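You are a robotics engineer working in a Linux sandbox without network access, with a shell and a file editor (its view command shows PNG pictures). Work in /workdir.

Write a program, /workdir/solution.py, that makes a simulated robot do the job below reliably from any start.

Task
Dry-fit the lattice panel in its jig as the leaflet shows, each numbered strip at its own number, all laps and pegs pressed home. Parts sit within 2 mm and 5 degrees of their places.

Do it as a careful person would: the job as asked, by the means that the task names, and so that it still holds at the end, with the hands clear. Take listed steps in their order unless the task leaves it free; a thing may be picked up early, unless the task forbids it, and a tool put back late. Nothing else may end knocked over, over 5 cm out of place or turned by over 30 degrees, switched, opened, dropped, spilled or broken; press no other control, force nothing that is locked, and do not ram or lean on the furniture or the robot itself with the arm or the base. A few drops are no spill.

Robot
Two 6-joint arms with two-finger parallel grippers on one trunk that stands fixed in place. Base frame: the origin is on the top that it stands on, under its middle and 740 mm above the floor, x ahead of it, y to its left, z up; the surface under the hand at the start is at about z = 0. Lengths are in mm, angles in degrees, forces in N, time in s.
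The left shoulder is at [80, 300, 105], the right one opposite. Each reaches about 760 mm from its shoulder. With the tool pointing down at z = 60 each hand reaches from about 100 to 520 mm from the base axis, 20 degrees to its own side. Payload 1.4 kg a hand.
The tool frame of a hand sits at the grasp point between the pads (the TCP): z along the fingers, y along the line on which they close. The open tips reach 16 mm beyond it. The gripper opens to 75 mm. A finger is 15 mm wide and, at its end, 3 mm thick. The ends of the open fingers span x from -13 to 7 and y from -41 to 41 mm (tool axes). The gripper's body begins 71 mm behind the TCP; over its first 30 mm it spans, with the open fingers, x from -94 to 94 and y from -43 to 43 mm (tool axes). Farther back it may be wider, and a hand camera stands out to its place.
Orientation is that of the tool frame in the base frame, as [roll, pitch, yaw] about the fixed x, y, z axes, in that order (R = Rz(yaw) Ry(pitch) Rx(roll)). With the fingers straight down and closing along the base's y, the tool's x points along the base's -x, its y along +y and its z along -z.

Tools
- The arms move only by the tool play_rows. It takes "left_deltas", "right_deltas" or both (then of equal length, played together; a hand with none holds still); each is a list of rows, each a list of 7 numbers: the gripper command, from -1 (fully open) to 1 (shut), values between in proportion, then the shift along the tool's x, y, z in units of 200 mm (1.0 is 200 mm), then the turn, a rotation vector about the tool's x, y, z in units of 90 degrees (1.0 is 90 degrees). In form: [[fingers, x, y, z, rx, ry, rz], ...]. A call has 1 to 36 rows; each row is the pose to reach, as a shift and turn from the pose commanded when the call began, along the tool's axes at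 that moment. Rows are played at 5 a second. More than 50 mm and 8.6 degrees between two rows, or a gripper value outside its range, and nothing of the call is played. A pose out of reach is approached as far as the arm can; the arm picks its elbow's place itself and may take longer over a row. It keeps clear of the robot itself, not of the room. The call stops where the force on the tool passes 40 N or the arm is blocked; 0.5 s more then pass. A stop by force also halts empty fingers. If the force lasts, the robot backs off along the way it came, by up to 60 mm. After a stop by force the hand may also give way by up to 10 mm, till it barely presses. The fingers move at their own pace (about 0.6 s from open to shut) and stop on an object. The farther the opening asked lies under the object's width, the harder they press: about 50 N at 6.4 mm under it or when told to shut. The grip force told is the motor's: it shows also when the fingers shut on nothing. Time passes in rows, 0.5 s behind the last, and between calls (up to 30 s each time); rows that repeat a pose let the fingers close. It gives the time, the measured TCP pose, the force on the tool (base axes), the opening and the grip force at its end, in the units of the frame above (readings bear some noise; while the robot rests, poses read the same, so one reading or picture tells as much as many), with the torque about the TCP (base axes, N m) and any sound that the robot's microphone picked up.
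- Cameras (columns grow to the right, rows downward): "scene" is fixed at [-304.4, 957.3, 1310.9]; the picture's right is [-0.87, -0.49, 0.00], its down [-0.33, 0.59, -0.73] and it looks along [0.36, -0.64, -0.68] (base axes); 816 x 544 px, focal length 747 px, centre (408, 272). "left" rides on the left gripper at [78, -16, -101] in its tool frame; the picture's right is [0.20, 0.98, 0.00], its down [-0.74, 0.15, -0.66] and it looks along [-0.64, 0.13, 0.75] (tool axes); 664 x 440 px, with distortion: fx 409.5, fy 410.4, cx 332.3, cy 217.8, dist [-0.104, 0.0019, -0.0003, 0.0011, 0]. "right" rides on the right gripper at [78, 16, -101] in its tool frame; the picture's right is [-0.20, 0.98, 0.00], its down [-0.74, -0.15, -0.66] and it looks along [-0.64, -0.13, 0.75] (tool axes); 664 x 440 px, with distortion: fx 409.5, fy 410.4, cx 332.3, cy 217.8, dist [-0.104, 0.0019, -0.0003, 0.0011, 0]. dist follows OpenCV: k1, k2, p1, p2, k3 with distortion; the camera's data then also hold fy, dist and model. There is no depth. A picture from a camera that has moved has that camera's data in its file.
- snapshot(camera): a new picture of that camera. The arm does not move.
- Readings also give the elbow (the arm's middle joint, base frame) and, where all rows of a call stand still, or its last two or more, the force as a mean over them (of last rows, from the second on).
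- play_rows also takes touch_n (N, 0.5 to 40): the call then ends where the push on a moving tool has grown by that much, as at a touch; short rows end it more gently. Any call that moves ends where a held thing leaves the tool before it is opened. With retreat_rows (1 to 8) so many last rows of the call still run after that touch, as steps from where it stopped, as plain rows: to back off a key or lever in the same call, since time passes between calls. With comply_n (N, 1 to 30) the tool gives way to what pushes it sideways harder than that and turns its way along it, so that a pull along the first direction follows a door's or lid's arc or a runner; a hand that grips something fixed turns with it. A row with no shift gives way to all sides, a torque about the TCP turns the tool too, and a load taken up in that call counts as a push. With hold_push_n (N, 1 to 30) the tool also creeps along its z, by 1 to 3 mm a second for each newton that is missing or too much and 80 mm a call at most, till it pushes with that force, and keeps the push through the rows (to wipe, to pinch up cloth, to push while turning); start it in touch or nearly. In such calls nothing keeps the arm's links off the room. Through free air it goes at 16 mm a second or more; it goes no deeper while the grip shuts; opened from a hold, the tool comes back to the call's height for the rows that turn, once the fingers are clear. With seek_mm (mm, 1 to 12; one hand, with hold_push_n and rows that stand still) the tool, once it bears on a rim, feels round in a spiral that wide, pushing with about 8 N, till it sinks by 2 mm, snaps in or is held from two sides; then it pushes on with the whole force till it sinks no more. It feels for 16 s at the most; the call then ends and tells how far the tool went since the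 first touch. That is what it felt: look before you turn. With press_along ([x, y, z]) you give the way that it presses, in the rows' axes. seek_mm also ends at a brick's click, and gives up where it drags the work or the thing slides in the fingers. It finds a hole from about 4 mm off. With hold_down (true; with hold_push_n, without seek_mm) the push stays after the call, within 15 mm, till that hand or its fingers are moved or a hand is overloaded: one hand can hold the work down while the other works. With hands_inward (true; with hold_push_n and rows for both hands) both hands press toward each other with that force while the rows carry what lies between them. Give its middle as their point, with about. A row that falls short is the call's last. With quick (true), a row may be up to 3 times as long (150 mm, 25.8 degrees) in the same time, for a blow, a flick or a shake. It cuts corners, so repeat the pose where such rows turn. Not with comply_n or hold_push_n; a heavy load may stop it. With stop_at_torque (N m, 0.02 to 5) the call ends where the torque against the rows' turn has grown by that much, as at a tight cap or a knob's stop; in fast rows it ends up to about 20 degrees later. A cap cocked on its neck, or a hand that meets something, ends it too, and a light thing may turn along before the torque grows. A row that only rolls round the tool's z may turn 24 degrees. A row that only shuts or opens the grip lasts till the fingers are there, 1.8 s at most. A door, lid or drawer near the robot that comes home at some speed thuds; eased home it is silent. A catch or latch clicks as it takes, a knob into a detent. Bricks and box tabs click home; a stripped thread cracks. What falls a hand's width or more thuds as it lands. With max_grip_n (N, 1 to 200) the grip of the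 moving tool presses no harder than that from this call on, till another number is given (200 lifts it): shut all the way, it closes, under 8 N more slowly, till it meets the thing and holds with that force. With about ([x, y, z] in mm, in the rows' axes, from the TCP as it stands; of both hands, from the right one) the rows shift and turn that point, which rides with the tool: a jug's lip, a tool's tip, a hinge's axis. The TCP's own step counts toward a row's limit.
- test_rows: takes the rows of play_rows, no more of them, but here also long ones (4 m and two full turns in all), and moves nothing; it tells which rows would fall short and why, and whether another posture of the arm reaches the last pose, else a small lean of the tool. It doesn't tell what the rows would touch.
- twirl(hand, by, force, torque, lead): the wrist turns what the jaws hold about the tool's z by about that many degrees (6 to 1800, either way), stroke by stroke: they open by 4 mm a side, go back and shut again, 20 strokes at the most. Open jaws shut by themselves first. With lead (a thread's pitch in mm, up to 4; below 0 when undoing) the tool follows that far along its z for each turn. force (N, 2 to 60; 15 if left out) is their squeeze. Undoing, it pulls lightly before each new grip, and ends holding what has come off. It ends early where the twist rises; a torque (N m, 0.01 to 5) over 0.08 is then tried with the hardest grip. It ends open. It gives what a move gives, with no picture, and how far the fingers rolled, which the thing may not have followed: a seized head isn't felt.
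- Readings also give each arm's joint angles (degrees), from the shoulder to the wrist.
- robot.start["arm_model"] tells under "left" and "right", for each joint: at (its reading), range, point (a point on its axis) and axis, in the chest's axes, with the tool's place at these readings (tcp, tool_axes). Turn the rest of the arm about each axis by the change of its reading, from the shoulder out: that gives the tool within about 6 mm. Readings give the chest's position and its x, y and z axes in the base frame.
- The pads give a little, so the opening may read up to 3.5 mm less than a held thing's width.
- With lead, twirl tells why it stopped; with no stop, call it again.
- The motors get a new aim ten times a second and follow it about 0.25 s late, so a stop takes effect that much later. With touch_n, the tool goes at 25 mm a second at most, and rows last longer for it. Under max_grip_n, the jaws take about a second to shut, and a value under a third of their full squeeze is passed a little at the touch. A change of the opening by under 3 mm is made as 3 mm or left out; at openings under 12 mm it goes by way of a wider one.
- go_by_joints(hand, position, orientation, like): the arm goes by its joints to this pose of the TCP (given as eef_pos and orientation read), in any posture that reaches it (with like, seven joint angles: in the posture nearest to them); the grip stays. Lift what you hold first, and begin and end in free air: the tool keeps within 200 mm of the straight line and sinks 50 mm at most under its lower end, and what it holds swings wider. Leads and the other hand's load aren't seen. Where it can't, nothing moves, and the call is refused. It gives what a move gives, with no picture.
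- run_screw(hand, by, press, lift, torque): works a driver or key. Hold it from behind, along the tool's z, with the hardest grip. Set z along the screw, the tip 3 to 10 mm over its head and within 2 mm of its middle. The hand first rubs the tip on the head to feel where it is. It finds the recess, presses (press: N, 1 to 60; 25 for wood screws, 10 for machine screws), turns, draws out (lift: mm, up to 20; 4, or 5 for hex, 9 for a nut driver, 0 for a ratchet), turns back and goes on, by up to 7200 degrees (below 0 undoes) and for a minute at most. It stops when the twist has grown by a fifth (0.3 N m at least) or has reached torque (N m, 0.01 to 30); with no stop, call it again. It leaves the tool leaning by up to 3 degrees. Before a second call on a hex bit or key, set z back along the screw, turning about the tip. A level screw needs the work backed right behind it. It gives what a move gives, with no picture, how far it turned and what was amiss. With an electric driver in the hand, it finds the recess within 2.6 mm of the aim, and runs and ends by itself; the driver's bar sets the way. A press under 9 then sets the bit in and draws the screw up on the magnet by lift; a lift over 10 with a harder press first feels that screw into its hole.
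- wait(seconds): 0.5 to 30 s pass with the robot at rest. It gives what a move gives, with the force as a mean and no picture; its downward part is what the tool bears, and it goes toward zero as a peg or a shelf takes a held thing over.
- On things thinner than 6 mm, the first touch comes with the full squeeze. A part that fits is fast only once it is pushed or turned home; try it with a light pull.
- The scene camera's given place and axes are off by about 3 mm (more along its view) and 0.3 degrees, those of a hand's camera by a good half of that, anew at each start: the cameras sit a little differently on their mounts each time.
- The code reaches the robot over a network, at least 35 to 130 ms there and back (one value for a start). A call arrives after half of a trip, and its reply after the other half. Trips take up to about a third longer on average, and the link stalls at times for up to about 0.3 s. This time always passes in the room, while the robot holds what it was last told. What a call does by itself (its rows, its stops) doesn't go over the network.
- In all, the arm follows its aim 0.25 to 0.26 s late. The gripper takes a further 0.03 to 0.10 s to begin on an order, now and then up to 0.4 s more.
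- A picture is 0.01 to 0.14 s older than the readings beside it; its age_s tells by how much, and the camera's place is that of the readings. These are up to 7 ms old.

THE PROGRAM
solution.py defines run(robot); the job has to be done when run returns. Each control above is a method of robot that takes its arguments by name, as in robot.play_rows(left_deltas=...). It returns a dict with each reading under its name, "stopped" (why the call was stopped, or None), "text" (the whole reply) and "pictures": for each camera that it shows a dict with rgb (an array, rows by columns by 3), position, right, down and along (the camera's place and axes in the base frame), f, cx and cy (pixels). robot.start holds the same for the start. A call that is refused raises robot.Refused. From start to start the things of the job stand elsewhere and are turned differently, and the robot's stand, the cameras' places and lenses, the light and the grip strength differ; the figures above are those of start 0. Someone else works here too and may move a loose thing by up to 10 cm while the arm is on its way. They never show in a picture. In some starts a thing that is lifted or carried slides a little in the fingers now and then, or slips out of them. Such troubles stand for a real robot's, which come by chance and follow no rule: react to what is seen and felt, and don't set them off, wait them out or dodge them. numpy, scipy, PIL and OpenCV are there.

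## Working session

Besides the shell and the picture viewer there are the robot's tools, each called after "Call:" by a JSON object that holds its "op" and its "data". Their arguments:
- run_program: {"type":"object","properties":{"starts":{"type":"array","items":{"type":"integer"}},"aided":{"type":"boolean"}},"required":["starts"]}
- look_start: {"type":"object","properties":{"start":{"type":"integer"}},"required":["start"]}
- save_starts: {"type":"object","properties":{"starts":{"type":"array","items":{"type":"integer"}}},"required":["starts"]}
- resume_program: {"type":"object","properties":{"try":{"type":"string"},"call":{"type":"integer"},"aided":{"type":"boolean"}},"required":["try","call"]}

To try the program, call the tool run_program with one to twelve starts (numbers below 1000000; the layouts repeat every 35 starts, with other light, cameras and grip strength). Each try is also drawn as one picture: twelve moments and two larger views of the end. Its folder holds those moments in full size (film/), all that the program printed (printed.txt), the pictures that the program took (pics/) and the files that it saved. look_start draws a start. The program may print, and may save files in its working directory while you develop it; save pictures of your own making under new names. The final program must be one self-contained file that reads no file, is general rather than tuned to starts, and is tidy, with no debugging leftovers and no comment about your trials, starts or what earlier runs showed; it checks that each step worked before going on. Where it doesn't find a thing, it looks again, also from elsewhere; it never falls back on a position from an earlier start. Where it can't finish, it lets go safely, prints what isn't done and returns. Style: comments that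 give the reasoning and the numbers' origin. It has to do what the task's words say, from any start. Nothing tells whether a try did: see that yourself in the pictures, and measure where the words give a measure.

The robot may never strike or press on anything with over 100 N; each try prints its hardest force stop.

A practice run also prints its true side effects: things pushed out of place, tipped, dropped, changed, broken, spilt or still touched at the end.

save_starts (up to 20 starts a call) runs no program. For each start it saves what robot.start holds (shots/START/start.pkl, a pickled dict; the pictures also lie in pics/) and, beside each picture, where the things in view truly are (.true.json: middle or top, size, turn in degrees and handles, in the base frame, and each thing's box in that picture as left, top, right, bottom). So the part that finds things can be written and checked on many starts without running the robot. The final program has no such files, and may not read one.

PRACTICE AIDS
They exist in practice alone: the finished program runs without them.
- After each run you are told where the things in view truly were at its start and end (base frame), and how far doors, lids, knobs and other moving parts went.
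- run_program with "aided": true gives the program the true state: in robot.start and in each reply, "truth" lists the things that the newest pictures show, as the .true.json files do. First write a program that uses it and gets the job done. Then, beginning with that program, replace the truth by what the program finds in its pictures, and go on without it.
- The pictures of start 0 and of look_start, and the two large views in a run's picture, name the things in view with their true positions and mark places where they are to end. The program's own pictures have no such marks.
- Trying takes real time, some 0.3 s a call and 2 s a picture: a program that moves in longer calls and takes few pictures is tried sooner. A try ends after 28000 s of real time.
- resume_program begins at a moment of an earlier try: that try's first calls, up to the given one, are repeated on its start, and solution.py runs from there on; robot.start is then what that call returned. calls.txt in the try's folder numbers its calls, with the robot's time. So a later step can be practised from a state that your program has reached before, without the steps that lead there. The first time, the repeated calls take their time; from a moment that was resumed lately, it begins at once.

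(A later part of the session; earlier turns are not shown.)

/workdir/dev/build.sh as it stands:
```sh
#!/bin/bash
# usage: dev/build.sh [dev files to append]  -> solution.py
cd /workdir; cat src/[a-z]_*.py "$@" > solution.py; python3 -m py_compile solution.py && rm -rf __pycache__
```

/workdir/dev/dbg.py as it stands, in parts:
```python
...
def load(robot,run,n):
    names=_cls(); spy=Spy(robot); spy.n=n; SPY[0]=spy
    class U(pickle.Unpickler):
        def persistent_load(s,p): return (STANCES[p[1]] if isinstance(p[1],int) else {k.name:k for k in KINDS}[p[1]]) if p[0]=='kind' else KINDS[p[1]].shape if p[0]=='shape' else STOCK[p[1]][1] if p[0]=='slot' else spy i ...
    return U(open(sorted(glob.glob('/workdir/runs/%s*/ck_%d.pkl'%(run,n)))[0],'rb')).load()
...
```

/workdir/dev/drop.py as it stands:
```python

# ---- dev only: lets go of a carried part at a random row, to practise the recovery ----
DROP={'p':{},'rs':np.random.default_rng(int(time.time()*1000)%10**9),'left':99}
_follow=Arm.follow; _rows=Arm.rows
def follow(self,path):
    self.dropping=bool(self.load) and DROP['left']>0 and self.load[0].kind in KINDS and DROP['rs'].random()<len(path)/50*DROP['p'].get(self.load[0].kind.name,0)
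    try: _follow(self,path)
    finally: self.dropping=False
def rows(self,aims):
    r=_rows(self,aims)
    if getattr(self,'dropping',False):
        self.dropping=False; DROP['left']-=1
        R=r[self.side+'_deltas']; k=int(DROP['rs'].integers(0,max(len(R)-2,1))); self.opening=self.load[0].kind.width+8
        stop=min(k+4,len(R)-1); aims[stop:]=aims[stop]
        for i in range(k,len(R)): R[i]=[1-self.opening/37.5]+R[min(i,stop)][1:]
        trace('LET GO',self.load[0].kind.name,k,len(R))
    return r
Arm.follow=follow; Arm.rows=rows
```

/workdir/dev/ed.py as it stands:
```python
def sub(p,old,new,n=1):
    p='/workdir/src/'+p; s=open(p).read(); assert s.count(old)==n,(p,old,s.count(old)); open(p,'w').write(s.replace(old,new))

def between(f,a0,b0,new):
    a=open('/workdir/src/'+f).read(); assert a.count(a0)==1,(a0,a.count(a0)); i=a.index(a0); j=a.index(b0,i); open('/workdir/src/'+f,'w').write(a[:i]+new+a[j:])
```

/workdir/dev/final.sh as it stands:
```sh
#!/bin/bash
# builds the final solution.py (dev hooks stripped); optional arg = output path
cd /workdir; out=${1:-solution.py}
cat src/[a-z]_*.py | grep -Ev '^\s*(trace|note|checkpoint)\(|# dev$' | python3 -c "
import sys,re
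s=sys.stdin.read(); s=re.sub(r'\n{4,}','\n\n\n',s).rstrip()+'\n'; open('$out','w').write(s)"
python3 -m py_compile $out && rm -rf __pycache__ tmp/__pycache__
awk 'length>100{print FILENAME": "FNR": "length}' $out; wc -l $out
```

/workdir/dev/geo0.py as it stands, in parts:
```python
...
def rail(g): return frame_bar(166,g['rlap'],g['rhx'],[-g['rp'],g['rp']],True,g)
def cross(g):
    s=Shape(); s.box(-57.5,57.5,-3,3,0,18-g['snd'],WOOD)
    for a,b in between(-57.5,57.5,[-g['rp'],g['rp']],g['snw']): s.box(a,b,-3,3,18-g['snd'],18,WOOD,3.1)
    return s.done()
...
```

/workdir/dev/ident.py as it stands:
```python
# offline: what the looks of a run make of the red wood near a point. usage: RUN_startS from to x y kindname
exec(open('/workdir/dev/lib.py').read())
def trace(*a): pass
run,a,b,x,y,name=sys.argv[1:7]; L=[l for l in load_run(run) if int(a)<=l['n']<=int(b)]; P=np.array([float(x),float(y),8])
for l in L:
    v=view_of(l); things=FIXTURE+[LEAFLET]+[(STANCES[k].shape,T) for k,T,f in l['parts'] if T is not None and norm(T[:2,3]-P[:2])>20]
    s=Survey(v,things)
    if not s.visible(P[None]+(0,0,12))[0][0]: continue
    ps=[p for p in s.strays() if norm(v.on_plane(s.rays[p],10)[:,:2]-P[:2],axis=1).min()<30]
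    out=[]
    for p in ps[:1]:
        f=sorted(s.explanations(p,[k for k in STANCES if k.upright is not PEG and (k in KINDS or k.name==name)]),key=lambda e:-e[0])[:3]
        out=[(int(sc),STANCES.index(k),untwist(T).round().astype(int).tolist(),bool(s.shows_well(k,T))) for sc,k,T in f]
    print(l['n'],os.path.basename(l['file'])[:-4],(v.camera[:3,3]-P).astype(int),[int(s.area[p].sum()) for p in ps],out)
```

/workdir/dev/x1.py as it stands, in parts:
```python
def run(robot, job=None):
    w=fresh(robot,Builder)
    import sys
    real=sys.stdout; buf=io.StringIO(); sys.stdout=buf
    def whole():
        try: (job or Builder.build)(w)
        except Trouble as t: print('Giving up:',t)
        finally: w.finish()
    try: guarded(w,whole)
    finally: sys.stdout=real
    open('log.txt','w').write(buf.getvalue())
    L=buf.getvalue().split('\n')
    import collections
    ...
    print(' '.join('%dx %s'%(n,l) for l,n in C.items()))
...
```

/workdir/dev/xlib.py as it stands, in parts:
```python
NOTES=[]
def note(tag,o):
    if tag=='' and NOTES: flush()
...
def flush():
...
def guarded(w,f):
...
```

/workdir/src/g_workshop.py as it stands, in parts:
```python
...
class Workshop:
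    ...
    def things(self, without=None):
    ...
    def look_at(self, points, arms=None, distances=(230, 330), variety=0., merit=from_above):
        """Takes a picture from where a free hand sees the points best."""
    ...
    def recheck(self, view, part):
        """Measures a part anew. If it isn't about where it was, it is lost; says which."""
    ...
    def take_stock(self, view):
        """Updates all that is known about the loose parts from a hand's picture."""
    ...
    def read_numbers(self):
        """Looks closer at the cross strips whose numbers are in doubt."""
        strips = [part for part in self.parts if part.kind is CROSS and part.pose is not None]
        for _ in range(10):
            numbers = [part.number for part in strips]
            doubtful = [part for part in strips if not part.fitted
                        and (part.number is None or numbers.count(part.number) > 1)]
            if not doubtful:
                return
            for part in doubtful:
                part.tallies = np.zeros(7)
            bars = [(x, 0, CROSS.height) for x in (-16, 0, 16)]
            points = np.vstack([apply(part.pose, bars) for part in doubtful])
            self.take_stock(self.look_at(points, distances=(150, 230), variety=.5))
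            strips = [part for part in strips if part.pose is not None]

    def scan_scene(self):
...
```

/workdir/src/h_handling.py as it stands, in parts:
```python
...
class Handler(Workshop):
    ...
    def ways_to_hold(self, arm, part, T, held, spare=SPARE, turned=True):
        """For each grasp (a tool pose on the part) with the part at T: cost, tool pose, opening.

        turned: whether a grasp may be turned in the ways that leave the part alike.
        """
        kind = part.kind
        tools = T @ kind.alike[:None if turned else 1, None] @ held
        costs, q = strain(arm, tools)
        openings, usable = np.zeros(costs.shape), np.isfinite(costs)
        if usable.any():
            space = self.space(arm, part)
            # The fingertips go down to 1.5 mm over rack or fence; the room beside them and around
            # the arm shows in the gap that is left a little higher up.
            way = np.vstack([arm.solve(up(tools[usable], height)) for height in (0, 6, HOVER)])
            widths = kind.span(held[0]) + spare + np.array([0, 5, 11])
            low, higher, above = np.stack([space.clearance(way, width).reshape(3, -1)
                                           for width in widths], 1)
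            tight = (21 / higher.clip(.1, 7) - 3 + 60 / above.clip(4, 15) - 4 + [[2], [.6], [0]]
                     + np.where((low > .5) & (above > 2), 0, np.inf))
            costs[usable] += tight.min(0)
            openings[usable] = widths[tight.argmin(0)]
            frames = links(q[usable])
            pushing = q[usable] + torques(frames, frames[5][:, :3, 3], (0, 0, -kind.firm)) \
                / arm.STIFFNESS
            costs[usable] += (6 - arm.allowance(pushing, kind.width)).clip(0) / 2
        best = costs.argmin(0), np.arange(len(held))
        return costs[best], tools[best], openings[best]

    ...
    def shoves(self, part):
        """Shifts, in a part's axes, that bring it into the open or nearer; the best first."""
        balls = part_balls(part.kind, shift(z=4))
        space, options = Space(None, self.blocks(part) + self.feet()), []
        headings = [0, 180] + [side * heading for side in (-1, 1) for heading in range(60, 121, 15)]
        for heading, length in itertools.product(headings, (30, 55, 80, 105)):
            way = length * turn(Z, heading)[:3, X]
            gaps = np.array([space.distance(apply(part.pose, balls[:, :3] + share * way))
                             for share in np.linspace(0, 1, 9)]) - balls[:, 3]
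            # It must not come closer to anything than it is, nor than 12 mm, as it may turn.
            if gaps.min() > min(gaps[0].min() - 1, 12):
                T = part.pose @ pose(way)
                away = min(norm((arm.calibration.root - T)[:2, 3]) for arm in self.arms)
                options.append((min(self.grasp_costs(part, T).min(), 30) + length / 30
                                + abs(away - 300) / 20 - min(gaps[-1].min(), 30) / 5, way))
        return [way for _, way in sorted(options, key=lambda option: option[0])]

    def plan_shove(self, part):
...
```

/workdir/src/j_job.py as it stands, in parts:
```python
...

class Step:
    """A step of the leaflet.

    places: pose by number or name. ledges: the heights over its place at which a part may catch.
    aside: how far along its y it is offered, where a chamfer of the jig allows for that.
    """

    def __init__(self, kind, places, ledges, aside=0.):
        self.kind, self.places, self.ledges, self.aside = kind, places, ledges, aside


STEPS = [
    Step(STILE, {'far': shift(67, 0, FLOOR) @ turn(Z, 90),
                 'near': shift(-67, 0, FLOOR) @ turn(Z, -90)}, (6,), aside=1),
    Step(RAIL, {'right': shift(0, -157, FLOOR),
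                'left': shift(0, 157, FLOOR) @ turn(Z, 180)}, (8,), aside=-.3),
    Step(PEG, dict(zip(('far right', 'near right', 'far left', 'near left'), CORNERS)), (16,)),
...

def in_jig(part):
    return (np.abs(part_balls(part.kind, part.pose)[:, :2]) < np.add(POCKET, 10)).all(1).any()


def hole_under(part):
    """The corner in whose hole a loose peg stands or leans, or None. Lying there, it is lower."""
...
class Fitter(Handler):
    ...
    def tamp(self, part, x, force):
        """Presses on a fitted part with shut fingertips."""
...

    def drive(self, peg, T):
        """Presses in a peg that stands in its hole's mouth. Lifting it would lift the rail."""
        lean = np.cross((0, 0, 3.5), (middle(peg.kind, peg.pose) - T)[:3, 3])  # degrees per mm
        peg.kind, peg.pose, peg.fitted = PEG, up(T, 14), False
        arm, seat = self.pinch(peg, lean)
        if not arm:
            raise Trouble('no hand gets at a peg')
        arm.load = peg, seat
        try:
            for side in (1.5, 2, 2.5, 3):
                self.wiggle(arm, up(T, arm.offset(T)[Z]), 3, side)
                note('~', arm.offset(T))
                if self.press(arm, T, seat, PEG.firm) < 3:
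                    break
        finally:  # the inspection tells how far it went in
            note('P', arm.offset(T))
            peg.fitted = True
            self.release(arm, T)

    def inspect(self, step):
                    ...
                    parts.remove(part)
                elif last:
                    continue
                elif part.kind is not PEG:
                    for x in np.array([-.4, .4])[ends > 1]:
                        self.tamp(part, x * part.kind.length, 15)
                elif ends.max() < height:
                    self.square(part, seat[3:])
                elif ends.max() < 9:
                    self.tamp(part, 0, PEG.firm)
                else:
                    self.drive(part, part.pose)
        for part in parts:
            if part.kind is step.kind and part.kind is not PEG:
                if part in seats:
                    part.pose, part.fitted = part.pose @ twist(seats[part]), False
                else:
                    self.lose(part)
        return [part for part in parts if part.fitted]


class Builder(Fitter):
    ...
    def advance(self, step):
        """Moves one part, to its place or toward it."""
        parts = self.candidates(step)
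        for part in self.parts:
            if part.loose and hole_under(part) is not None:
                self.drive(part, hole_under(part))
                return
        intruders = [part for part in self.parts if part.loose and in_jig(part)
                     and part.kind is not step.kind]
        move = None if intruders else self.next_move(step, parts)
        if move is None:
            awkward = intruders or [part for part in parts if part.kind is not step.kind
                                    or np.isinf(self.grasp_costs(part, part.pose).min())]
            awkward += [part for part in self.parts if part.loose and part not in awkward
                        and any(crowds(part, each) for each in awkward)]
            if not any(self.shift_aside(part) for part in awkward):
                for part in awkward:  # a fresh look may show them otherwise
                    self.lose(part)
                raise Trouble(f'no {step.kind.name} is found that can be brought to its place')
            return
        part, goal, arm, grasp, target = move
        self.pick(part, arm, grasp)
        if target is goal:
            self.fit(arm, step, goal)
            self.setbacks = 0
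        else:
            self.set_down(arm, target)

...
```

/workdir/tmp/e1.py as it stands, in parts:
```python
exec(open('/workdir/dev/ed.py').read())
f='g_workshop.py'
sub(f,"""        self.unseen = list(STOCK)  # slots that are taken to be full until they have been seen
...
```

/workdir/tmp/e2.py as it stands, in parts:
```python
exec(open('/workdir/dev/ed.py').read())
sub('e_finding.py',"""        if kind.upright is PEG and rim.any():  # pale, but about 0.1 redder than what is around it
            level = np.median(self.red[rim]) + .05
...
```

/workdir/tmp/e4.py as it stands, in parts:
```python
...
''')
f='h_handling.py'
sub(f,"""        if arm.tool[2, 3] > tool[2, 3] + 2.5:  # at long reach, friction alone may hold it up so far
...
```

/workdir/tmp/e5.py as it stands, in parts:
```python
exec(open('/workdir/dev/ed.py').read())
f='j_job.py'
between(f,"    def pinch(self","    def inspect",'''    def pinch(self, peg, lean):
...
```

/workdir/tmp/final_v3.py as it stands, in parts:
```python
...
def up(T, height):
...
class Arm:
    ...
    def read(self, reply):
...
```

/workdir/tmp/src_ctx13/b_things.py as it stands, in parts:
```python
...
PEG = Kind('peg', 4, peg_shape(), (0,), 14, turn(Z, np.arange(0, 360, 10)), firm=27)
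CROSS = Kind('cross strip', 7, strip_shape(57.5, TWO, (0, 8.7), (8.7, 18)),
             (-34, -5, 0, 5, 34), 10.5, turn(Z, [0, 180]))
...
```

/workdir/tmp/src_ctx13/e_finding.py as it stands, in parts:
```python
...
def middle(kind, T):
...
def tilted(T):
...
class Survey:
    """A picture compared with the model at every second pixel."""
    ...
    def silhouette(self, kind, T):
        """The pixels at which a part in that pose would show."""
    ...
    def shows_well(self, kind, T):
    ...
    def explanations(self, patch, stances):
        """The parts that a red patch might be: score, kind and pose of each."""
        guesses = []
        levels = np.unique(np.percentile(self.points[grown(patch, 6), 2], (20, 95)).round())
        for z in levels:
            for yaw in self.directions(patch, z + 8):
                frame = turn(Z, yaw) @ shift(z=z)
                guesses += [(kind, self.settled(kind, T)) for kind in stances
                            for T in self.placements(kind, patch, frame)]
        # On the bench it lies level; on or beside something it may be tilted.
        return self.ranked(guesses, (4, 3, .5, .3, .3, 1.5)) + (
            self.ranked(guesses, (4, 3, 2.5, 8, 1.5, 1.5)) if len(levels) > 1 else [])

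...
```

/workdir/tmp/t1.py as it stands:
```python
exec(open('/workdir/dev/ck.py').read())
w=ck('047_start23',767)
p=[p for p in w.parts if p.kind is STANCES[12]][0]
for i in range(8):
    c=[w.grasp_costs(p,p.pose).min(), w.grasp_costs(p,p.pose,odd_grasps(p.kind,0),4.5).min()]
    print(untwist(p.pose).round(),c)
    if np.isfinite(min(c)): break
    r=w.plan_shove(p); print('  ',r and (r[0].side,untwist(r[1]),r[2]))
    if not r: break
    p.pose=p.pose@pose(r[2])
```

```bash
cd /workdir && python3 - <<'EOF'
exec(open('/workdir/dev/ed.py').read())
# 1
sub('h_handling.py','''                                           for width in widths], 1)
''','''                                           for width in widths], 1)
            low = np.minimum.accumulate(low)  # or they might shut on a neighbour as well
''')
# 5
sub('h_handling.py','''itertools.product(headings, (30, 55, 80, 105)):''','''itertools.product(headings, (30, 55, 80, 105, 180, 260)):''')
sub('h_handling.py','''for share in np.linspace(0, 1, 9)]) - balls[:, 3]''','''for share in np.linspace(0, 1, 20)]) - balls[:, 3]''')
sub('h_handling.py','''                                + abs(away - 300) / 20 - min(gaps[-1].min(), 30) / 5, way))
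''','''                                + abs(away - 300) / 20 - min(gaps[-1].min(), 30) / 5,
                                way * min(105 / length, 1)))  # a long way is gone in stages
''')
# 3: the steps move to the kit's description
s=open('/workdir/src/j_job.py').read()
a=s.index('class Step:'); b=s.index('def in_jig')
steps=s[a:b]
open('/workdir/src/j_job.py','w').write(s[:a]+s[b:])
t=open('/workdir/src/b_things.py').read().rstrip()+'\n\n\n'+steps
open('/workdir/src/b_things.py','w').write(t)
sub('e_finding.py','''        # On the bench it lies level; on or beside something it may be tilted.
''','''        # It may also have dropped into a place in the jig.
        guesses += [(step.kind, T) for step in STEPS for T in step.places.values()
                    if step.kind in stances and self.silhouette(step.kind, T)[patch].mean() > .7]
        # On the bench it lies level; on or beside something it may be tilted.
''')
# 4
between('g_workshop.py','''            self.take_stock(self.look_at(points, distances=(150, 230), variety=.5))''','''            strips = [part for part in strips''','''            view = self.look_at(points, distances=(150, 230), variety=.5)
            for part in doubtful:  # the bars are only read where a strip is known to a millimetre
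                if Survey(view, self.things(part)).shows_well(CROSS, part.pose):
                    self.recheck(view, part)
            self.take_stock(view)
''')
sub('g_workshop.py','''            strips = [part for part in strips if part.pose is not None]
''','')
sub('g_workshop.py','''        strips = [part for part in self.parts if part.kind is CROSS and part.pose is not None]
        for _ in range(10):
''','''        for _ in range(10):
            strips = [part for part in self.parts if part.kind is CROSS and part.pose is not None]
''')
sub('j_job.py','''            awkward = intruders or [part for part in parts if part.kind is not step.kind
''','''            awkward = intruders or [part for part in parts if part.kind is not step.kind
                                    or part.kind is CROSS and part.number is None
''')
# 2
sub('j_job.py','''    def drive(self, peg, T):
        """Presses in a peg that stands in its hole's mouth. Lifting it would lift the rail."""
        lean = np.cross((0, 0, 3.5), (middle(peg.kind, peg.pose) - T)[:3, 3])  # degrees per mm
        peg.kind, peg.pose, peg.fitted = PEG, up(T, 14), False
''','''    def drive(self, peg, T, height, lean):
        """Presses in a peg that leans part way in its hole. Lifting it would lift the rail."""
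        peg.kind, peg.pose, peg.fitted = PEG, up(T, height), False
''')
sub('j_job.py','''                elif ends.max() < 9:
                    self.tamp(part, 0, PEG.firm)
                else:
                    self.drive(part, part.pose)
''','''                elif ends.max() < 4:
                    self.tamp(part, 0, PEG.firm)
                else:
                    self.drive(part, part.pose, seat[Z], seat[3:])
''')
sub('j_job.py','''            if part.loose and hole_under(part) is not None:
                self.drive(part, hole_under(part))
                return
''','''            if part.loose and (T := hole_under(part)) is not None:
                # In the hole's mouth, it leans by 3.5 degrees for each mm that its middle is off.
                lean = np.cross((0, 0, 3.5), (middle(part.kind, part.pose) - T)[:3, 3])
                self.drive(part, T, 14, lean)
                return
''')
EOF
dev/final.sh tmp/final_v3.py; python3 dev/ident.py 047_start23 710 770 0 -72 "cross strip" | cut -c1-130; python3 tmp/t1.py
```

```text
2752 tmp/final_v3.py
718 771_right [  80 -134  267] [1057] [(39, 3, [0, -72, 12, 0, 0, 0], True), (32, 3, [4, -77, 22, 2, -3, -1], True), (32, 3, [4, -
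721 774_right [-74   9 167] [471] [(23, 3, [6, -72, 20, -2, -8, 0], True), (20, 3, [14, -72, 21, -2, -9, 0], True), (6, 3, [0, -72
725 778_right [  1 129 239] [1132] [(30, 3, [0, -72, 12, -1, 0, 0], True), (29, 3, [0, -72, 12, 0, 0, 0], True)]
728 781_right [135 -67 272] [707] [(36, 3, [0, -72, 12, 0, 0, 0], True), (26, 3, [0, -72, 11, -1, 0, 0], True)]
731 784_right [-55  11 181] [581] [(32, 13, [0, -72, 14, -2, 0, 0], True), (27, 3, [-16, -72, 21, -3, 9, 0], True), (27, 3, [6, -7
736 789_right [-14   2 247] [533] []
739 792_right [ 47 -73 171] [1019] [(25, 3, [0, -72, 12, 0, 0, 0], True), (25, 3, [0, -72, 11, 0, 1, 0], True)]
743 797_right [-24  -3 232] [601] []
746 800_right [  8 101 197] [1210] [(25, 3, [0, -72, 12, -1, 0, 0], True), (21, 3, [0, -73, 11, -1, 0, 0], True)]
750 804_right [-58  16 199] [584] [(23, 3, [0, -72, 12, 0, 0, 0], True), (23, 3, [0, -72, 12, 0, 0, 0], True), (22, 3, [0, -72, 12
753 807_right [ 36  95 224] [1003] [(33, 3, [0, -72, 12, 0, 0, 0], True), (21, 3, [0, -72, 12, 0, 0, 0], True)]
757 811_right [-26  31 235] [452] [(18, 3, [0, -72, 12, 0, 0, 0], True), (18, 3, [0, -72, 13, 0, 0, 0], True)]
760 814_right [ 54 -95 175] [942] [(26, 3, [-1, -72, 11, 1, 1, 1], True), (25, 3, [0, -72, 12, 0, 0, 0], True)]
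764 818_right [ 10 -33 223] [763] [(35, 3, [0, -72, 12, 0, 0, 0], True), (34, 3, [0, -72, 12, 0, 0, 0], True), (34, 3, [0, -72, 12
767 821_right [-28  98 201] [1128] [(22, 3, [0, -72, 12, 0, 0, 0], True), (16, 3, [0, -72, 11, 0, 0, 0], True)]
770 824_right [-105   45  167] [735] [(39, 3, [0, -72, 12, 0, 0, 0], True), (31, 3, [1, -72, 10, 1, -1, 0], True)]
[126.  53.  -1.  -0.  -0. -90.] [np.float64(inf), np.float64(inf)]
   ('right', array([ -67.42,   -0.16,   19.06, -165.42,   18.9 ,   18.44]), array([105.,   0.,   0.]))
[125. -52.  -0.  -0.  -0. -90.] [np.float64(inf), np.float64(inf)]
   ('right', array([ -73.11,   -2.03,   18.15,   52.53, -170.83,   -5.77]), array([105.,   0.,   0.]))
[ 125. -157.    0.   -0.   -0.  -90.] [np.float64(inf), np.float64(2.823199711131101)]
```

```bash
cd /workdir && python3 - <<'EOF'
s=open('dev/drop.py').read()
s=s.replace("DROP['left']>0 and","DROP['left'].get(self.load[0].kind.name,0)>0 and").replace("DROP['left']-=1","DROP['left'][self.load[0].kind.name]-=1").replace("'left':99","'left':{}")
open('dev/drop.py','w').write(s)
open('dev/x12.py','w').write("\nDROP['p']={'stile':.3,'rail':.3,'peg':.2,'cross strip':.25,'long strip':.7}; DROP['left']={'stile':1,'rail':1,'peg':2,'cross strip':2,'long strip':2}\n")
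EOF
timeout 500 python3 dev/mock.py 17 23 2>&1 | tail -8 | cut -c1-200; dev/build.sh dev/dbg.py dev/xlib.py dev/x1.py dev/drop.py dev/x12.py; cp src/*.py tmp/src_ctx13/
```

```text
shove [  4.67 -33.49  18.7   -2.18 165.31 -64.12] [  0. 105.   0.]
shove [  -4.18  -27.76   23.24  -17.44 -170.07   34.76] [  0. 105.   0.]
17 (310, -185) 17s rail:stop DRAG DRAG
23 (210, -185) 29s rail:stop cros:stop cros:stop cros:stop
```

Call:
{"op": "run_program", "data": {"starts": [25,26,27,28,29,30,31,32], "aided": true}}

```text
start 25: the program ran to its end; ended at 1501 s after 766 calls; force stops 0; side effects: none; picture: runs/048_start25/film.png
truly, at the start (base frame, mm): frame stile middle [310.0, -421.0, 8.0], turned -2.0 degrees; frame rail middle [319.0, -635.0, 8.0], turned 1.0 degrees; frame stile middle [371.0, -483.0, 8.0], turned 0.0 degrees; frame rail middle [500.0, -657.0, 8.0], turned 153.0 degrees; numbered cross strip middle [109.0, 121.0, 9.0], turned 56.0 degrees; numbered cross strip middle [253.0, 105.0, 16.0], turned -90.0 degrees; numbered cross strip middle [335.0, 105.0, 16.0], turned -90.0 degrees; numbered cross strip middle [376.0, 105.0, 16.0], turned -90.0 degrees; numbered cross strip middle [417.0, 105.0, 16.0], turned -90.0 degrees; numbered cross strip middle [458.0, 105.0, 16.0], turned -90.0 degrees; long notched strip middle [461.0, -185.0, 16.0], turned -90.0 degrees; long notched strip middle [499.0, -185.0, 16.0], turned -90.0 degrees; corner peg middle [267.0, 220.0, 23.0], turned -90.0 degrees; corner peg middle [312.0, 220.0, 23.0], turned -90.0 degrees; corner peg middle [357.0, 220.0, 23.0], turned -90.0 degrees; corner peg middle [402.0, 220.0, 23.0], turned -90.0 degrees
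truly, at the end (base frame, mm): frame stile middle [377.0, -185.0, 20.0], turned 90.0 degrees; frame rail middle [310.0, -342.0, 20.0], turned 0.0 degrees; frame stile middle [243.0, -185.0, 20.0], turned -90.0 degrees; frame rail middle [310.0, -28.0, 20.0], turned -180.0 degrees; numbered cross strip middle [310.0, -186.0, 21.0], turned 0.0 degrees; numbered cross strip middle [310.0, -78.0, 21.0], turned 0.0 degrees; numbered cross strip middle [310.0, -258.0, 21.0], turned -180.0 degrees; numbered cross strip middle [310.0, -150.0, 21.0], turned -180.0 degrees; numbered cross strip middle [310.0, -294.0, 21.0], turned -180.0 degrees; numbered cross strip middle [310.0, -114.0, 21.0], turned 0.0 degrees; numbered cross strip middle [310.0, -222.0, 21.0], turned -180.0 degrees; long notched strip middle [328.0, -186.0, 21.0], turned -90.0 degrees; long notched strip middle [292.0, -186.0, 21.0], turned -90.0 degrees; corner peg middle [243.0, -28.0, 30.0], turned -140.0 degrees; hold-down arm middle [255.0, 488.0, 16.0], turned -90.0 degrees; star knob middle [360.0, 478.0, 12.0], turned -90.0 degrees
2x cross strip has slipped.
END calls 766 pics 115 cpu 69

start 26: the program ran to its end; ended at 1945 s after 957 calls; force stops 0; side effects: none; picture: runs/048_start26/film.png
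truly, at the start (base frame, mm): frame stile middle [267.0, -426.0, 8.0], turned 2.0 degrees; frame rail middle [244.0, -567.0, 8.0], turned 2.0 degrees; frame stile middle [110.0, -496.0, 8.0], turned -179.0 degrees; frame rail middle [483.0, -644.0, 8.0], turned -173.0 degrees; numbered cross strip middle [90.0, 75.0, 9.0], turned -104.0 degrees; numbered cross strip middle [253.0, 105.0, 16.0], turned -90.0 degrees; numbered cross strip middle [294.0, 105.0, 16.0], turned -90.0 degrees; numbered cross strip middle [335.0, 105.0, 16.0], turned -90.0 degrees; numbered cross strip middle [376.0, 105.0, 16.0], turned -90.0 degrees; numbered cross strip middle [417.0, 105.0, 16.0], turned -90.0 degrees; numbered cross strip middle [458.0, 105.0, 16.0], turned -90.0 degrees; long notched strip middle [461.0, -185.0, 16.0], turned -90.0 degrees; long notched strip middle [499.0, -185.0, 16.0], turned -90.0 degrees; corner peg middle [267.0, 220.0, 23.0], turned -90.0 degrees; corner peg middle [312.0, 220.0, 23.0], turned -90.0 degrees; corner peg middle [357.0, 220.0, 23.0], turned -90.0 degrees
truly, at the end (base frame, mm): frame stile middle [243.0, -185.0, 20.0], turned -90.0 degrees; frame rail middle [310.0, -342.0, 20.0], turned 0.0 degrees; frame stile middle [377.0, -185.0, 20.0], turned 90.0 degrees; frame rail middle [309.0, -28.0, 20.0], turned 180.0 degrees; numbered cross strip middle [309.0, -186.0, 21.0], turned 180.0 degrees; numbered cross strip middle [309.0, -77.0, 21.0], turned 0.0 degrees; numbered cross strip middle [310.0, -258.0, 21.0], turned -180.0 degrees; numbered cross strip middle [309.0, -149.0, 21.0], turned 180.0 degrees; numbered cross strip middle [310.0, -294.0, 21.0], turned -180.0 degrees; numbered cross strip middle [309.0,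 -113.0, 21.0], turned 0.0 degrees; numbered cross strip middle [309.0, -222.0, 21.0], turned -180.0 degrees; long notched strip middle [328.0, -186.0, 21.0], turned -90.0 degrees; long notched strip middle [291.0, -186.0, 21.0], turned -90.0 degrees; corner peg middle [376.0, -28.0, 30.0], turned -126.0 degrees; corner peg middle [242.0, -28.0, 30.0], turned 103.0 degrees; hold-down arm middle [255.0, 488.0, 16.0], turned -90.0 degrees
1x stile has slipped. 2x peg has slipped. 2x long strip has slipped. 1x retry long strip is stuck 14 mm over its place.
END calls 957 pics 147 cpu 99

start 27: the program ran to its end; ended at 1916 s after 960 calls; force stops 0; side effects: none; picture: runs/048_start27/film.png
truly, at the start (base frame, mm): frame stile middle [330.0, -131.0, 8.0], turned -4.0 degrees; frame rail middle [189.0, -345.0, 8.0], turned 64.0 degrees; frame stile middle [360.0, -196.0, 8.0], turned 2.0 degrees; frame rail middle [491.0, -314.0, 8.0], turned 21.0 degrees; numbered cross strip middle [156.0, 522.0, 9.0], turned -162.0 degrees; numbered cross strip middle [253.0, 405.0, 16.0], turned -90.0 degrees; numbered cross strip middle [311.0, 322.0, 9.0], turned 8.0 degrees; numbered cross strip middle [335.0, 405.0, 16.0], turned -90.0 degrees; numbered cross strip middle [376.0, 405.0, 16.0], turned -90.0 degrees; numbered cross strip middle [417.0, 405.0, 16.0], turned -90.0 degrees; numbered cross strip middle [458.0, 405.0, 16.0], turned -90.0 degrees; long notched strip middle [461.0, 115.0, 16.0], turned -90.0 degrees; long notched strip middle [499.0, 115.0, 16.0], turned -90.0 degrees; corner peg middle [267.0, 520.0, 23.0], turned -90.0 degrees; corner peg middle [312.0, 520.0, 23.0], turned -90.0 degrees; hold-down arm middle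 [255.0, 788.0, 16.0], turned -90.0 degrees
truly, at the end (base frame, mm): frame stile middle [377.0, 115.0, 20.0], turned 90.0 degrees; frame rail middle [310.0, 272.0, 20.0], turned 180.0 degrees; frame stile middle [243.0, 115.0, 20.0], turned -90.0 degrees; frame rail middle [310.0, -42.0, 20.0], turned 0.0 degrees; numbered cross strip middle [310.0, 115.0, 21.0], turned 180.0 degrees; numbered cross strip middle [310.0, 223.0, 21.0], turned 180.0 degrees; numbered cross strip middle [310.0, 43.0, 21.0], turned 0.0 degrees; numbered cross strip middle [310.0, 151.0, 21.0], turned 180.0 degrees; numbered cross strip middle [310.0, 7.0, 21.0], turned 180.0 degrees; numbered cross strip middle [310.0, 187.0, 21.0], turned 0.0 degrees; numbered cross strip middle [310.0, 79.0, 21.0], turned 0.0 degrees; long notched strip middle [328.0, 114.0, 21.0], turned 90.0 degrees; long notched strip middle [292.0, 115.0, 21.0], turned -90.0 degrees; corner peg middle [377.0, 272.0, 30.0], turned -129.0 degrees; corner peg middle [243.0, 272.0, 30.0], turned -111.0 degrees
1x rail has slipped. 1x peg has slipped. 1x cross strip has slipped. 2x long strip has slipped. 2x long strip is not where it was.
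END calls 960 pics 159 cpu 113

start 28: the program ran to its end; ended at 2081 s after 1019 calls; force stops 0; side effects: none; picture: runs/048_start28/film.png
truly, at the start (base frame, mm): frame stile middle [272.0, -673.0, 8.0], turned -13.0 degrees; frame rail middle [179.0, -554.0, 8.0], turned -4.0 degrees; frame stile middle [487.0, -483.0, 8.0], turned 5.0 degrees; frame rail middle [493.0, -572.0, 8.0], turned 10.0 degrees; numbered cross strip middle [142.0, -20.0, 9.0], turned -156.0 degrees; numbered cross strip middle [253.0, 105.0, 16.0], turned -90.0 degrees; numbered cross strip middle [294.0, 105.0, 16.0], turned -90.0 degrees; numbered cross strip middle [335.0, 105.0, 16.0], turned -90.0 degrees; numbered cross strip middle [376.0, 105.0, 16.0], turned -90.0 degrees; numbered cross strip middle [417.0, 105.0, 16.0], turned -90.0 degrees; numbered cross strip middle [582.0, 70.0, 9.0], turned 173.0 degrees; long notched strip middle [461.0, -185.0, 16.0], turned -90.0 degrees; long notched strip middle [499.0, -185.0, 16.0], turned -90.0 degrees; corner peg middle [267.0, 220.0, 23.0], turned -90.0 degrees; corner peg middle [312.0, 220.0, 23.0], turned -90.0 degrees; corner peg middle [357.0, 220.0, 23.0], turned -90.0 degrees
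truly, at the end (base frame, mm): frame stile middle [377.0, -185.0, 20.0], turned 90.0 degrees; frame rail middle [309.0, -342.0, 20.0], turned 0.0 degrees; frame stile middle [243.0, -185.0, 20.0], turned -90.0 degrees; frame rail middle [309.0, -28.0, 20.0], turned 180.0 degrees; numbered cross strip middle [309.0, -186.0, 21.0], turned 180.0 degrees; numbered cross strip middle [309.0, -78.0, 21.0], turned 0.0 degrees; numbered cross strip middle [309.0, -258.0, 21.0], turned 180.0 degrees; numbered cross strip middle [309.0, -150.0, 21.0], turned 180.0 degrees; numbered cross strip middle [309.0, -294.0, 21.0], turned 180.0 degrees; numbered cross strip middle [309.0, -114.0, 21.0], turned 0.0 degrees; numbered cross strip middle [309.0, -222.0, 21.0], turned 0.0 degrees; long notched strip middle [328.0, -185.0, 21.0], turned -90.0 degrees; long notched strip middle [291.0, -186.0, 21.0], turned -90.0 degrees; corner peg middle [376.0, -28.0, 30.0], turned -121.0 degrees; corner peg middle [242.0, -28.0, 30.0], turned -140.0 degrees; hold-down arm middle [255.0, 488.0, 16.0], turned -90.0 degrees
1x stile is not where it was. 1x stile has slipped. 2x retry rail has caught on a stile. 1x rail has slipped. 2x cross strip has slipped. 2x long strip has slipped. 3x long strip is not where it was. 1x fingers did not close on long strip.
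END calls 1019 pics 155 cpu 97

start 29: the program ran to its end; ended at 2043 s after 982 calls; force stops 0; side effects: none; picture: runs/048_start29/film.png
truly, at the start (base frame, mm): frame stile middle [310.0, -380.0, 8.0], turned 0.0 degrees; frame rail middle [226.0, -571.0, 8.0], turned 156.0 degrees; frame stile middle [81.0, -450.0, 8.0], turned 0.0 degrees; frame rail middle [565.0, -546.0, 8.0], turned -125.0 degrees; numbered cross strip middle [162.0, 155.0, 16.0], turned -90.0 degrees; numbered cross strip middle [203.0, 155.0, 16.0], turned -90.0 degrees; numbered cross strip middle [268.0, 69.0, 9.0], turned 171.0 degrees; numbered cross strip middle [285.0, 155.0, 16.0], turned -90.0 degrees; numbered cross strip middle [326.0, 155.0, 16.0], turned -90.0 degrees; numbered cross strip middle [367.0, 155.0, 16.0], turned -90.0 degrees; numbered cross strip middle [408.0, 155.0, 16.0], turned -90.0 degrees; long notched strip middle [411.0, -135.0, 16.0], turned -90.0 degrees; long notched strip middle [449.0, -135.0, 16.0], turned -90.0 degrees; corner peg middle [217.0, 270.0, 23.0], turned -90.0 degrees; corner peg middle [262.0, 270.0, 23.0], turned -90.0 degrees; corner peg middle [307.0, 270.0, 23.0], turned -90.0 degrees
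truly, at the end (base frame, mm): frame stile middle [327.0, -135.0, 20.0], turned 90.0 degrees; frame rail middle [260.0, -292.0, 20.0], turned 0.0 degrees; frame stile middle [193.0, -135.0, 20.0], turned -90.0 degrees; frame rail middle [260.0, 22.0, 20.0], turned 180.0 degrees; numbered cross strip middle [260.0, -136.0, 21.0], turned -180.0 degrees; numbered cross strip middle [260.0, -28.0, 21.0], turned 0.0 degrees; numbered cross strip middle [260.0, -208.0, 21.0], turned 0.0 degrees; numbered cross strip middle [260.0, -100.0, 21.0], turned 0.0 degrees; numbered cross strip middle [260.0, -244.0, 21.0], turned -180.0 degrees; numbered cross strip middle [260.0, -64.0, 21.0], turned 0.0 degrees; numbered cross strip middle [260.0, -172.0, 21.0], turned -180.0 degrees; long notched strip middle [278.0, -135.0, 21.0], turned -90.0 degrees; long notched strip middle [242.0, -136.0, 21.0], turned -90.0 degrees; corner peg middle [328.0, 22.0, 30.0], turned -159.0 degrees; corner peg middle [327.0, -292.0, 30.0], turned 140.0 degrees; hold-down arm middle [205.0, 538.0, 16.0], turned -90.0 degrees
2x peg has slipped. 2x cross strip has slipped.
END calls 982 pics 146 cpu 147

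start 30: the program ran to its end; ended at 2403 s after 1125 calls; force stops 0; side effects: none; picture: runs/048_start30/film.png
truly, at the start (base frame, mm): frame stile middle [351.0, -280.0, 8.0], turned -1.0 degrees; frame rail middle [317.0, -521.0, 8.0], turned -97.0 degrees; frame stile middle [356.0, -348.0, 8.0], turned 1.0 degrees; frame rail middle [610.0, -463.0, 8.0], turned 140.0 degrees; numbered cross strip middle [44.0, 94.0, 9.0], turned -10.0 degrees; numbered cross strip middle [253.0, 255.0, 16.0], turned -90.0 degrees; numbered cross strip middle [294.0, 255.0, 16.0], turned -90.0 degrees; numbered cross strip middle [335.0, 255.0, 16.0], turned -90.0 degrees; numbered cross strip middle [376.0, 255.0, 16.0], turned -90.0 degrees; numbered cross strip middle [421.0, 176.0, 9.0], turned 177.0 degrees; numbered cross strip middle [458.0, 255.0, 16.0], turned -90.0 degrees; long notched strip middle [461.0, -35.0, 16.0], turned -90.0 degrees; long notched strip middle [499.0, -35.0, 16.0], turned -90.0 degrees; corner peg middle [267.0, 370.0, 23.0], turned -90.0 degrees; corner peg middle [312.0, 370.0, 23.0], turned -90.0 degrees; corner peg middle [357.0, 370.0, 23.0], turned -90.0 degrees
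truly, at the end (base frame, mm): frame stile middle [377.0, -35.0, 20.0], turned 90.0 degrees; frame rail middle [310.0, -192.0, 20.0], turned 0.0 degrees; frame stile middle [243.0, -35.0, 20.0], turned -90.0 degrees; frame rail middle [310.0, 122.0, 20.0], turned -180.0 degrees; numbered cross strip middle [310.0, -35.0, 21.0], turned 0.0 degrees; numbered cross strip middle [310.0, -143.0, 21.0], turned 0.0 degrees; numbered cross strip middle [310.0, 37.0, 21.0], turned -180.0 degrees; numbered cross strip middle [310.0, -71.0, 21.0], turned 0.0 degrees; long notched strip middle [328.0, -35.0, 21.0], turned -90.0 degrees; long notched strip middle [292.0, -36.0, 21.0], turned -90.0 degrees; corner peg middle [243.0, -192.0, 30.0], turned -128.0 degrees; corner peg middle [377.0, -192.0, 30.0], turned -130.0 degrees
1x rail has slipped. 1x peg has slipped. 2x cross strip has slipped. 2x long strip has slipped. 1x something lies beside long strip. 1x long strip is not where it was.
END calls 1125 pics 197 cpu 213

start 31: the program ran to its end; ended at 2120 s after 1011 calls; force stops 0; side effects: none; picture: runs/048_start31/film.png
truly, at the start (base frame, mm): frame stile middle [360.0, -380.0, 8.0], turned 0.0 degrees; frame rail middle [88.0, -468.0, 8.0], turned -3.0 degrees; frame stile middle [512.0, -479.0, 8.0], turned -1.0 degrees; frame rail middle [250.0, -621.0, 8.0], turned 154.0 degrees; numbered cross strip middle [76.0, 87.0, 9.0], turned 102.0 degrees; numbered cross strip middle [253.0, 155.0, 16.0], turned -90.0 degrees; numbered cross strip middle [294.0, 155.0, 16.0], turned -90.0 degrees; numbered cross strip middle [335.0, 155.0, 16.0], turned -90.0 degrees; numbered cross strip middle [376.0, 155.0, 16.0], turned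 -90.0 degrees; numbered cross strip middle [417.0, 155.0, 16.0], turned -90.0 degrees; numbered cross strip middle [458.0, 155.0, 16.0], turned -90.0 degrees; long notched strip middle [461.0, -135.0, 16.0], turned -90.0 degrees; long notched strip middle [499.0, -135.0, 16.0], turned -90.0 degrees; corner peg middle [267.0, 270.0, 23.0], turned -90.0 degrees; corner peg middle [312.0, 270.0, 23.0], turned -90.0 degrees; corner peg middle [357.0, 270.0, 23.0], turned -90.0 degrees
truly, at the end (base frame, mm): frame stile middle [377.0, -135.0, 20.0], turned 90.0 degrees; frame rail middle [310.0, -292.0, 20.0], turned 0.0 degrees; frame stile middle [243.0, -135.0, 20.0], turned -90.0 degrees; frame rail middle [310.0, 22.0, 20.0], turned 180.0 degrees; numbered cross strip middle [310.0, -135.0, 21.0], turned 0.0 degrees; numbered cross strip middle [310.0, -27.0, 21.0], turned 0.0 degrees; numbered cross strip middle [310.0, -207.0, 21.0], turned 180.0 degrees; numbered cross strip middle [310.0, -99.0, 21.0], turned 0.0 degrees; numbered cross strip middle [310.0, -243.0, 21.0], turned -180.0 degrees; numbered cross strip middle [310.0, -63.0, 21.0], turned 0.0 degrees; numbered cross strip middle [310.0, -171.0, 21.0], turned 0.0 degrees; long notched strip middle [328.0, -135.0, 21.0], turned -90.0 degrees; long notched strip middle [292.0, -135.0, 21.0], turned -90.0 degrees; corner peg middle [376.0, -292.0, 30.0], turned 140.0 degrees; corner peg middle [377.0, 22.0, 30.0], turned -120.0 degrees; corner peg middle [243.0, 22.0, 30.0], turned -140.0 degrees
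1x stile has slipped. 1x rail has slipped. 1x retry rail has caught on a stile. 1x peg is stuck 14 mm over its place. 1x stopped in row 28 (right hand): held thing left tool; 1x cross strip has slipped. 1x no cross strip is found that can be brought to its place. 1x long strip has slipped.
END calls 1011 pics 156 cpu 103

start 32: the program ran to its end; ended at 4985 s after 2025 calls; force stops 0; side effects: none; picture: runs/048_start32/film.png
truly, at the start (base frame, mm): frame stile middle [417.0, -342.0, 8.0], turned 5.0 degrees; frame rail middle [122.0, -510.0, 8.0], turned 74.0 degrees; frame stile middle [515.0, -416.0, 8.0], turned -179.0 degrees; frame rail middle [308.0, -493.0, 8.0], turned -17.0 degrees; numbered cross strip middle [122.0, 205.0, 9.0], turned -89.0 degrees; numbered cross strip middle [253.0, 205.0, 16.0], turned -90.0 degrees; numbered cross strip middle [294.0, 205.0, 16.0], turned -90.0 degrees; numbered cross strip middle [335.0, 205.0, 16.0], turned -90.0 degrees; numbered cross strip middle [376.0, 205.0, 16.0], turned -90.0 degrees; numbered cross strip middle [417.0, 205.0, 16.0], turned -90.0 degrees; numbered cross strip middle [458.0, 205.0, 16.0], turned -90.0 degrees; long notched strip middle [434.0, -140.0, 9.0], turned -89.0 degrees; long notched strip middle [499.0, -85.0, 16.0], turned -90.0 degrees; corner peg middle [267.0, 320.0, 23.0], turned -90.0 degrees; corner peg middle [312.0, 320.0, 23.0], turned -90.0 degrees; corner peg middle [357.0, 320.0, 23.0], turned -90.0 degrees
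truly, at the end (base frame, mm): frame stile middle [377.0, -85.0, 20.0], turned 90.0 degrees; frame rail middle [310.0, 72.0, 20.0], turned 180.0 degrees; frame stile middle [243.0, -85.0, 20.0], turned -90.0 degrees; frame rail middle [310.0, -242.0, 20.0], turned 0.0 degrees; numbered cross strip middle [310.0, -85.0, 21.0], turned 180.0 degrees; numbered cross strip middle [309.0, 23.0, 21.0], turned 0.0 degrees; numbered cross strip middle [311.0, -157.0, 21.0], turned 180.0 degrees; numbered cross strip middle [309.0, -49.0, 21.0], turned 0.0 degrees; numbered cross strip middle [311.0, -193.0, 21.0], turned 180.0 degrees; numbered cross strip middle [310.0, -13.0, 21.0], turned 0.0 degrees; numbered cross strip middle [309.0, -121.0, 21.0], turned 0.0 degrees; long notched strip middle [430.0, -140.0, 3.0], turned -90.0 degrees; long notched strip middle [441.0, -76.0, 8.0], turned -90.0 degrees; corner peg middle [377.0, 72.0, 30.0], turned -130.0 degrees; corner peg middle [243.0, -242.0, 30.0], turned 149.0 degrees; hold-down arm middle [255.0, 588.0, 16.0], turned -90.0 degrees
1x stile has slipped. 2x stile is not where it was. 1x stopped in row 8 (right hand): held thing left tool;  2x cross strip has slipped. 1x long strip has slipped. 8x long strip is not where it was. 2x no long strip is found that can be brought to its place.
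Giving up: the long strips could not be fitted
Not done: long strip (far), long strip (near).
END calls 2025 pics 410 cpu 565
```

```bash
cd /workdir; rm -rf keep/047*; dev/final.sh && cp solution.py tmp/final_v3.py && python3 dev/lint.py solution.py; grep -n -i -E "trial|\bstarts?\b|\bruns?\b|debug|open\(|trace|pickle|truth|TODO" solution.py | cut -c1-140; grep -n -A8 "^LEAFLET, ROOM" solution.py; grep -n -B3 -A8 "^# The job" solution.py; grep -n -B6 "^# Pictures: casting" solution.py
```

```text
2752 solution.py
unused top ['run']
unread attrs set()
no docstring: ['add'] []
10:on the bench under the jig's middle, y runs along the stiles toward number 1, and z is up. Sizes
608:# An arm's build: the joint axes of robot.start['arm_model'], the gripper as pictures show it
785:        trials = self.z + np.vstack([0 * self.z, step * np.eye(len(self.z))])
786:        cameras = self.camera(q[:, None], heading[:, None], trials)
829:        self.read(robot.start)
887:        for start in range(0, len(aims), 36):
888:            batch, before = aims[start:start + 36], self.q
943:        start = self.planned
944:        way = untwist(inv(start) @ target)
946:        path = self.solve(start @ twist(way * np.arange(1, count + 1)[:, None] / count),
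981:        trials = path + self.bearing(end) + shares * loads @ np.array(units) / self.STIFFNESS
982:        room = np.minimum(self.allowance(trials, self.gap), 4 * leeway(trials))
986:            aims = trials[allowed.argmax(0), np.arange(len(loads))]
1095:        if pale:  # where red wood meets pine, the colours run into a thin pale line
1147:        """The three directions along which most of a patch's outline runs, seen from above."""
1278:        trials = [np.exp(-(along[:, None] - bars - slip) ** 2 / (2 * .8 ** 2)).sum(1)
1280:        scores.append(max(np.corrcoef(profile, trial)[0, 1] for trial in trials))
1306:        return np.sqrt(np.trace(self.levers @ self.covariance() @ self.levers.T))
1479:    """The posture with the wrist so much higher, drawn in where the reach runs out."""
1482:    trials = joints(pose((0, 0, height) + np.arange(0, 200, 10)[:, None] * inward) @ tool)
1483:    usable = trials[:, 2] > LOWEST[2] + 3
1484:    return trials[usable.argmax()].clip(LOWEST + 3, HIGHEST - 3) if usable.any() else q
1956:        self.views = {name: View(picture) for name, picture in self.robot.start['pictures'].items()}
2082:        start, end = self.varied(self.grasp_costs(part, part.pose)), self.grasp_costs(part, goal)
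2083:        options = [(*best(start + end), goal)]
2084:        if options[0][0] > start.min() + end.min() + REGRASP:
2089:            rough = (rough + start).min((1, 2)) + (rough + end).min((1, 2))
2093:                    cost, arm, grasp = best(start + there)
2261:        It may be a little off along itself from the start; it may also have slid and swung.
2744:def run(robot):
349:LEAFLET, ROOM = (leaflet_shape(), pose()), (room_shape(), pose())
350-
351-
352-class Step:
353-    """A step of the leaflet.
354-
355-    places: pose by number or name. ledges: the heights over its place at which a part may catch.
356-    aside: how far along its y it is offered, where a chamfer of the jig allows for that.
357-    """
2317-
2318-
2319-# ------------------------------------------------------------------------------------------------
2320:# The job
2321-# ------------------------------------------------------------------------------------------------
2322-
2323-def in_jig(part):
2324-    return (np.abs(part_balls(part.kind, part.pose)[:, :2]) < np.add(POCKET, 10)).all(1).any()
2325-
2326-
2327-def hole_under(part):
2328-    """The corner in whose hole a loose peg stands or leans, or None. Lying there, it is lower."""
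370-    Step(LONG, {'far': shift(PITCH / 2, 0, FLOOR) @ turn(Z, 90),
371-                'near': shift(-PITCH / 2, 0, FLOOR) @ turn(Z, 90)}, (18, 16, 8.7)),
372-]
373-
374-
375-# ------------------------------------------------------------------------------------------------
376:# Pictures: casting rays at the model, and fitting its edges to those in a picture.
```

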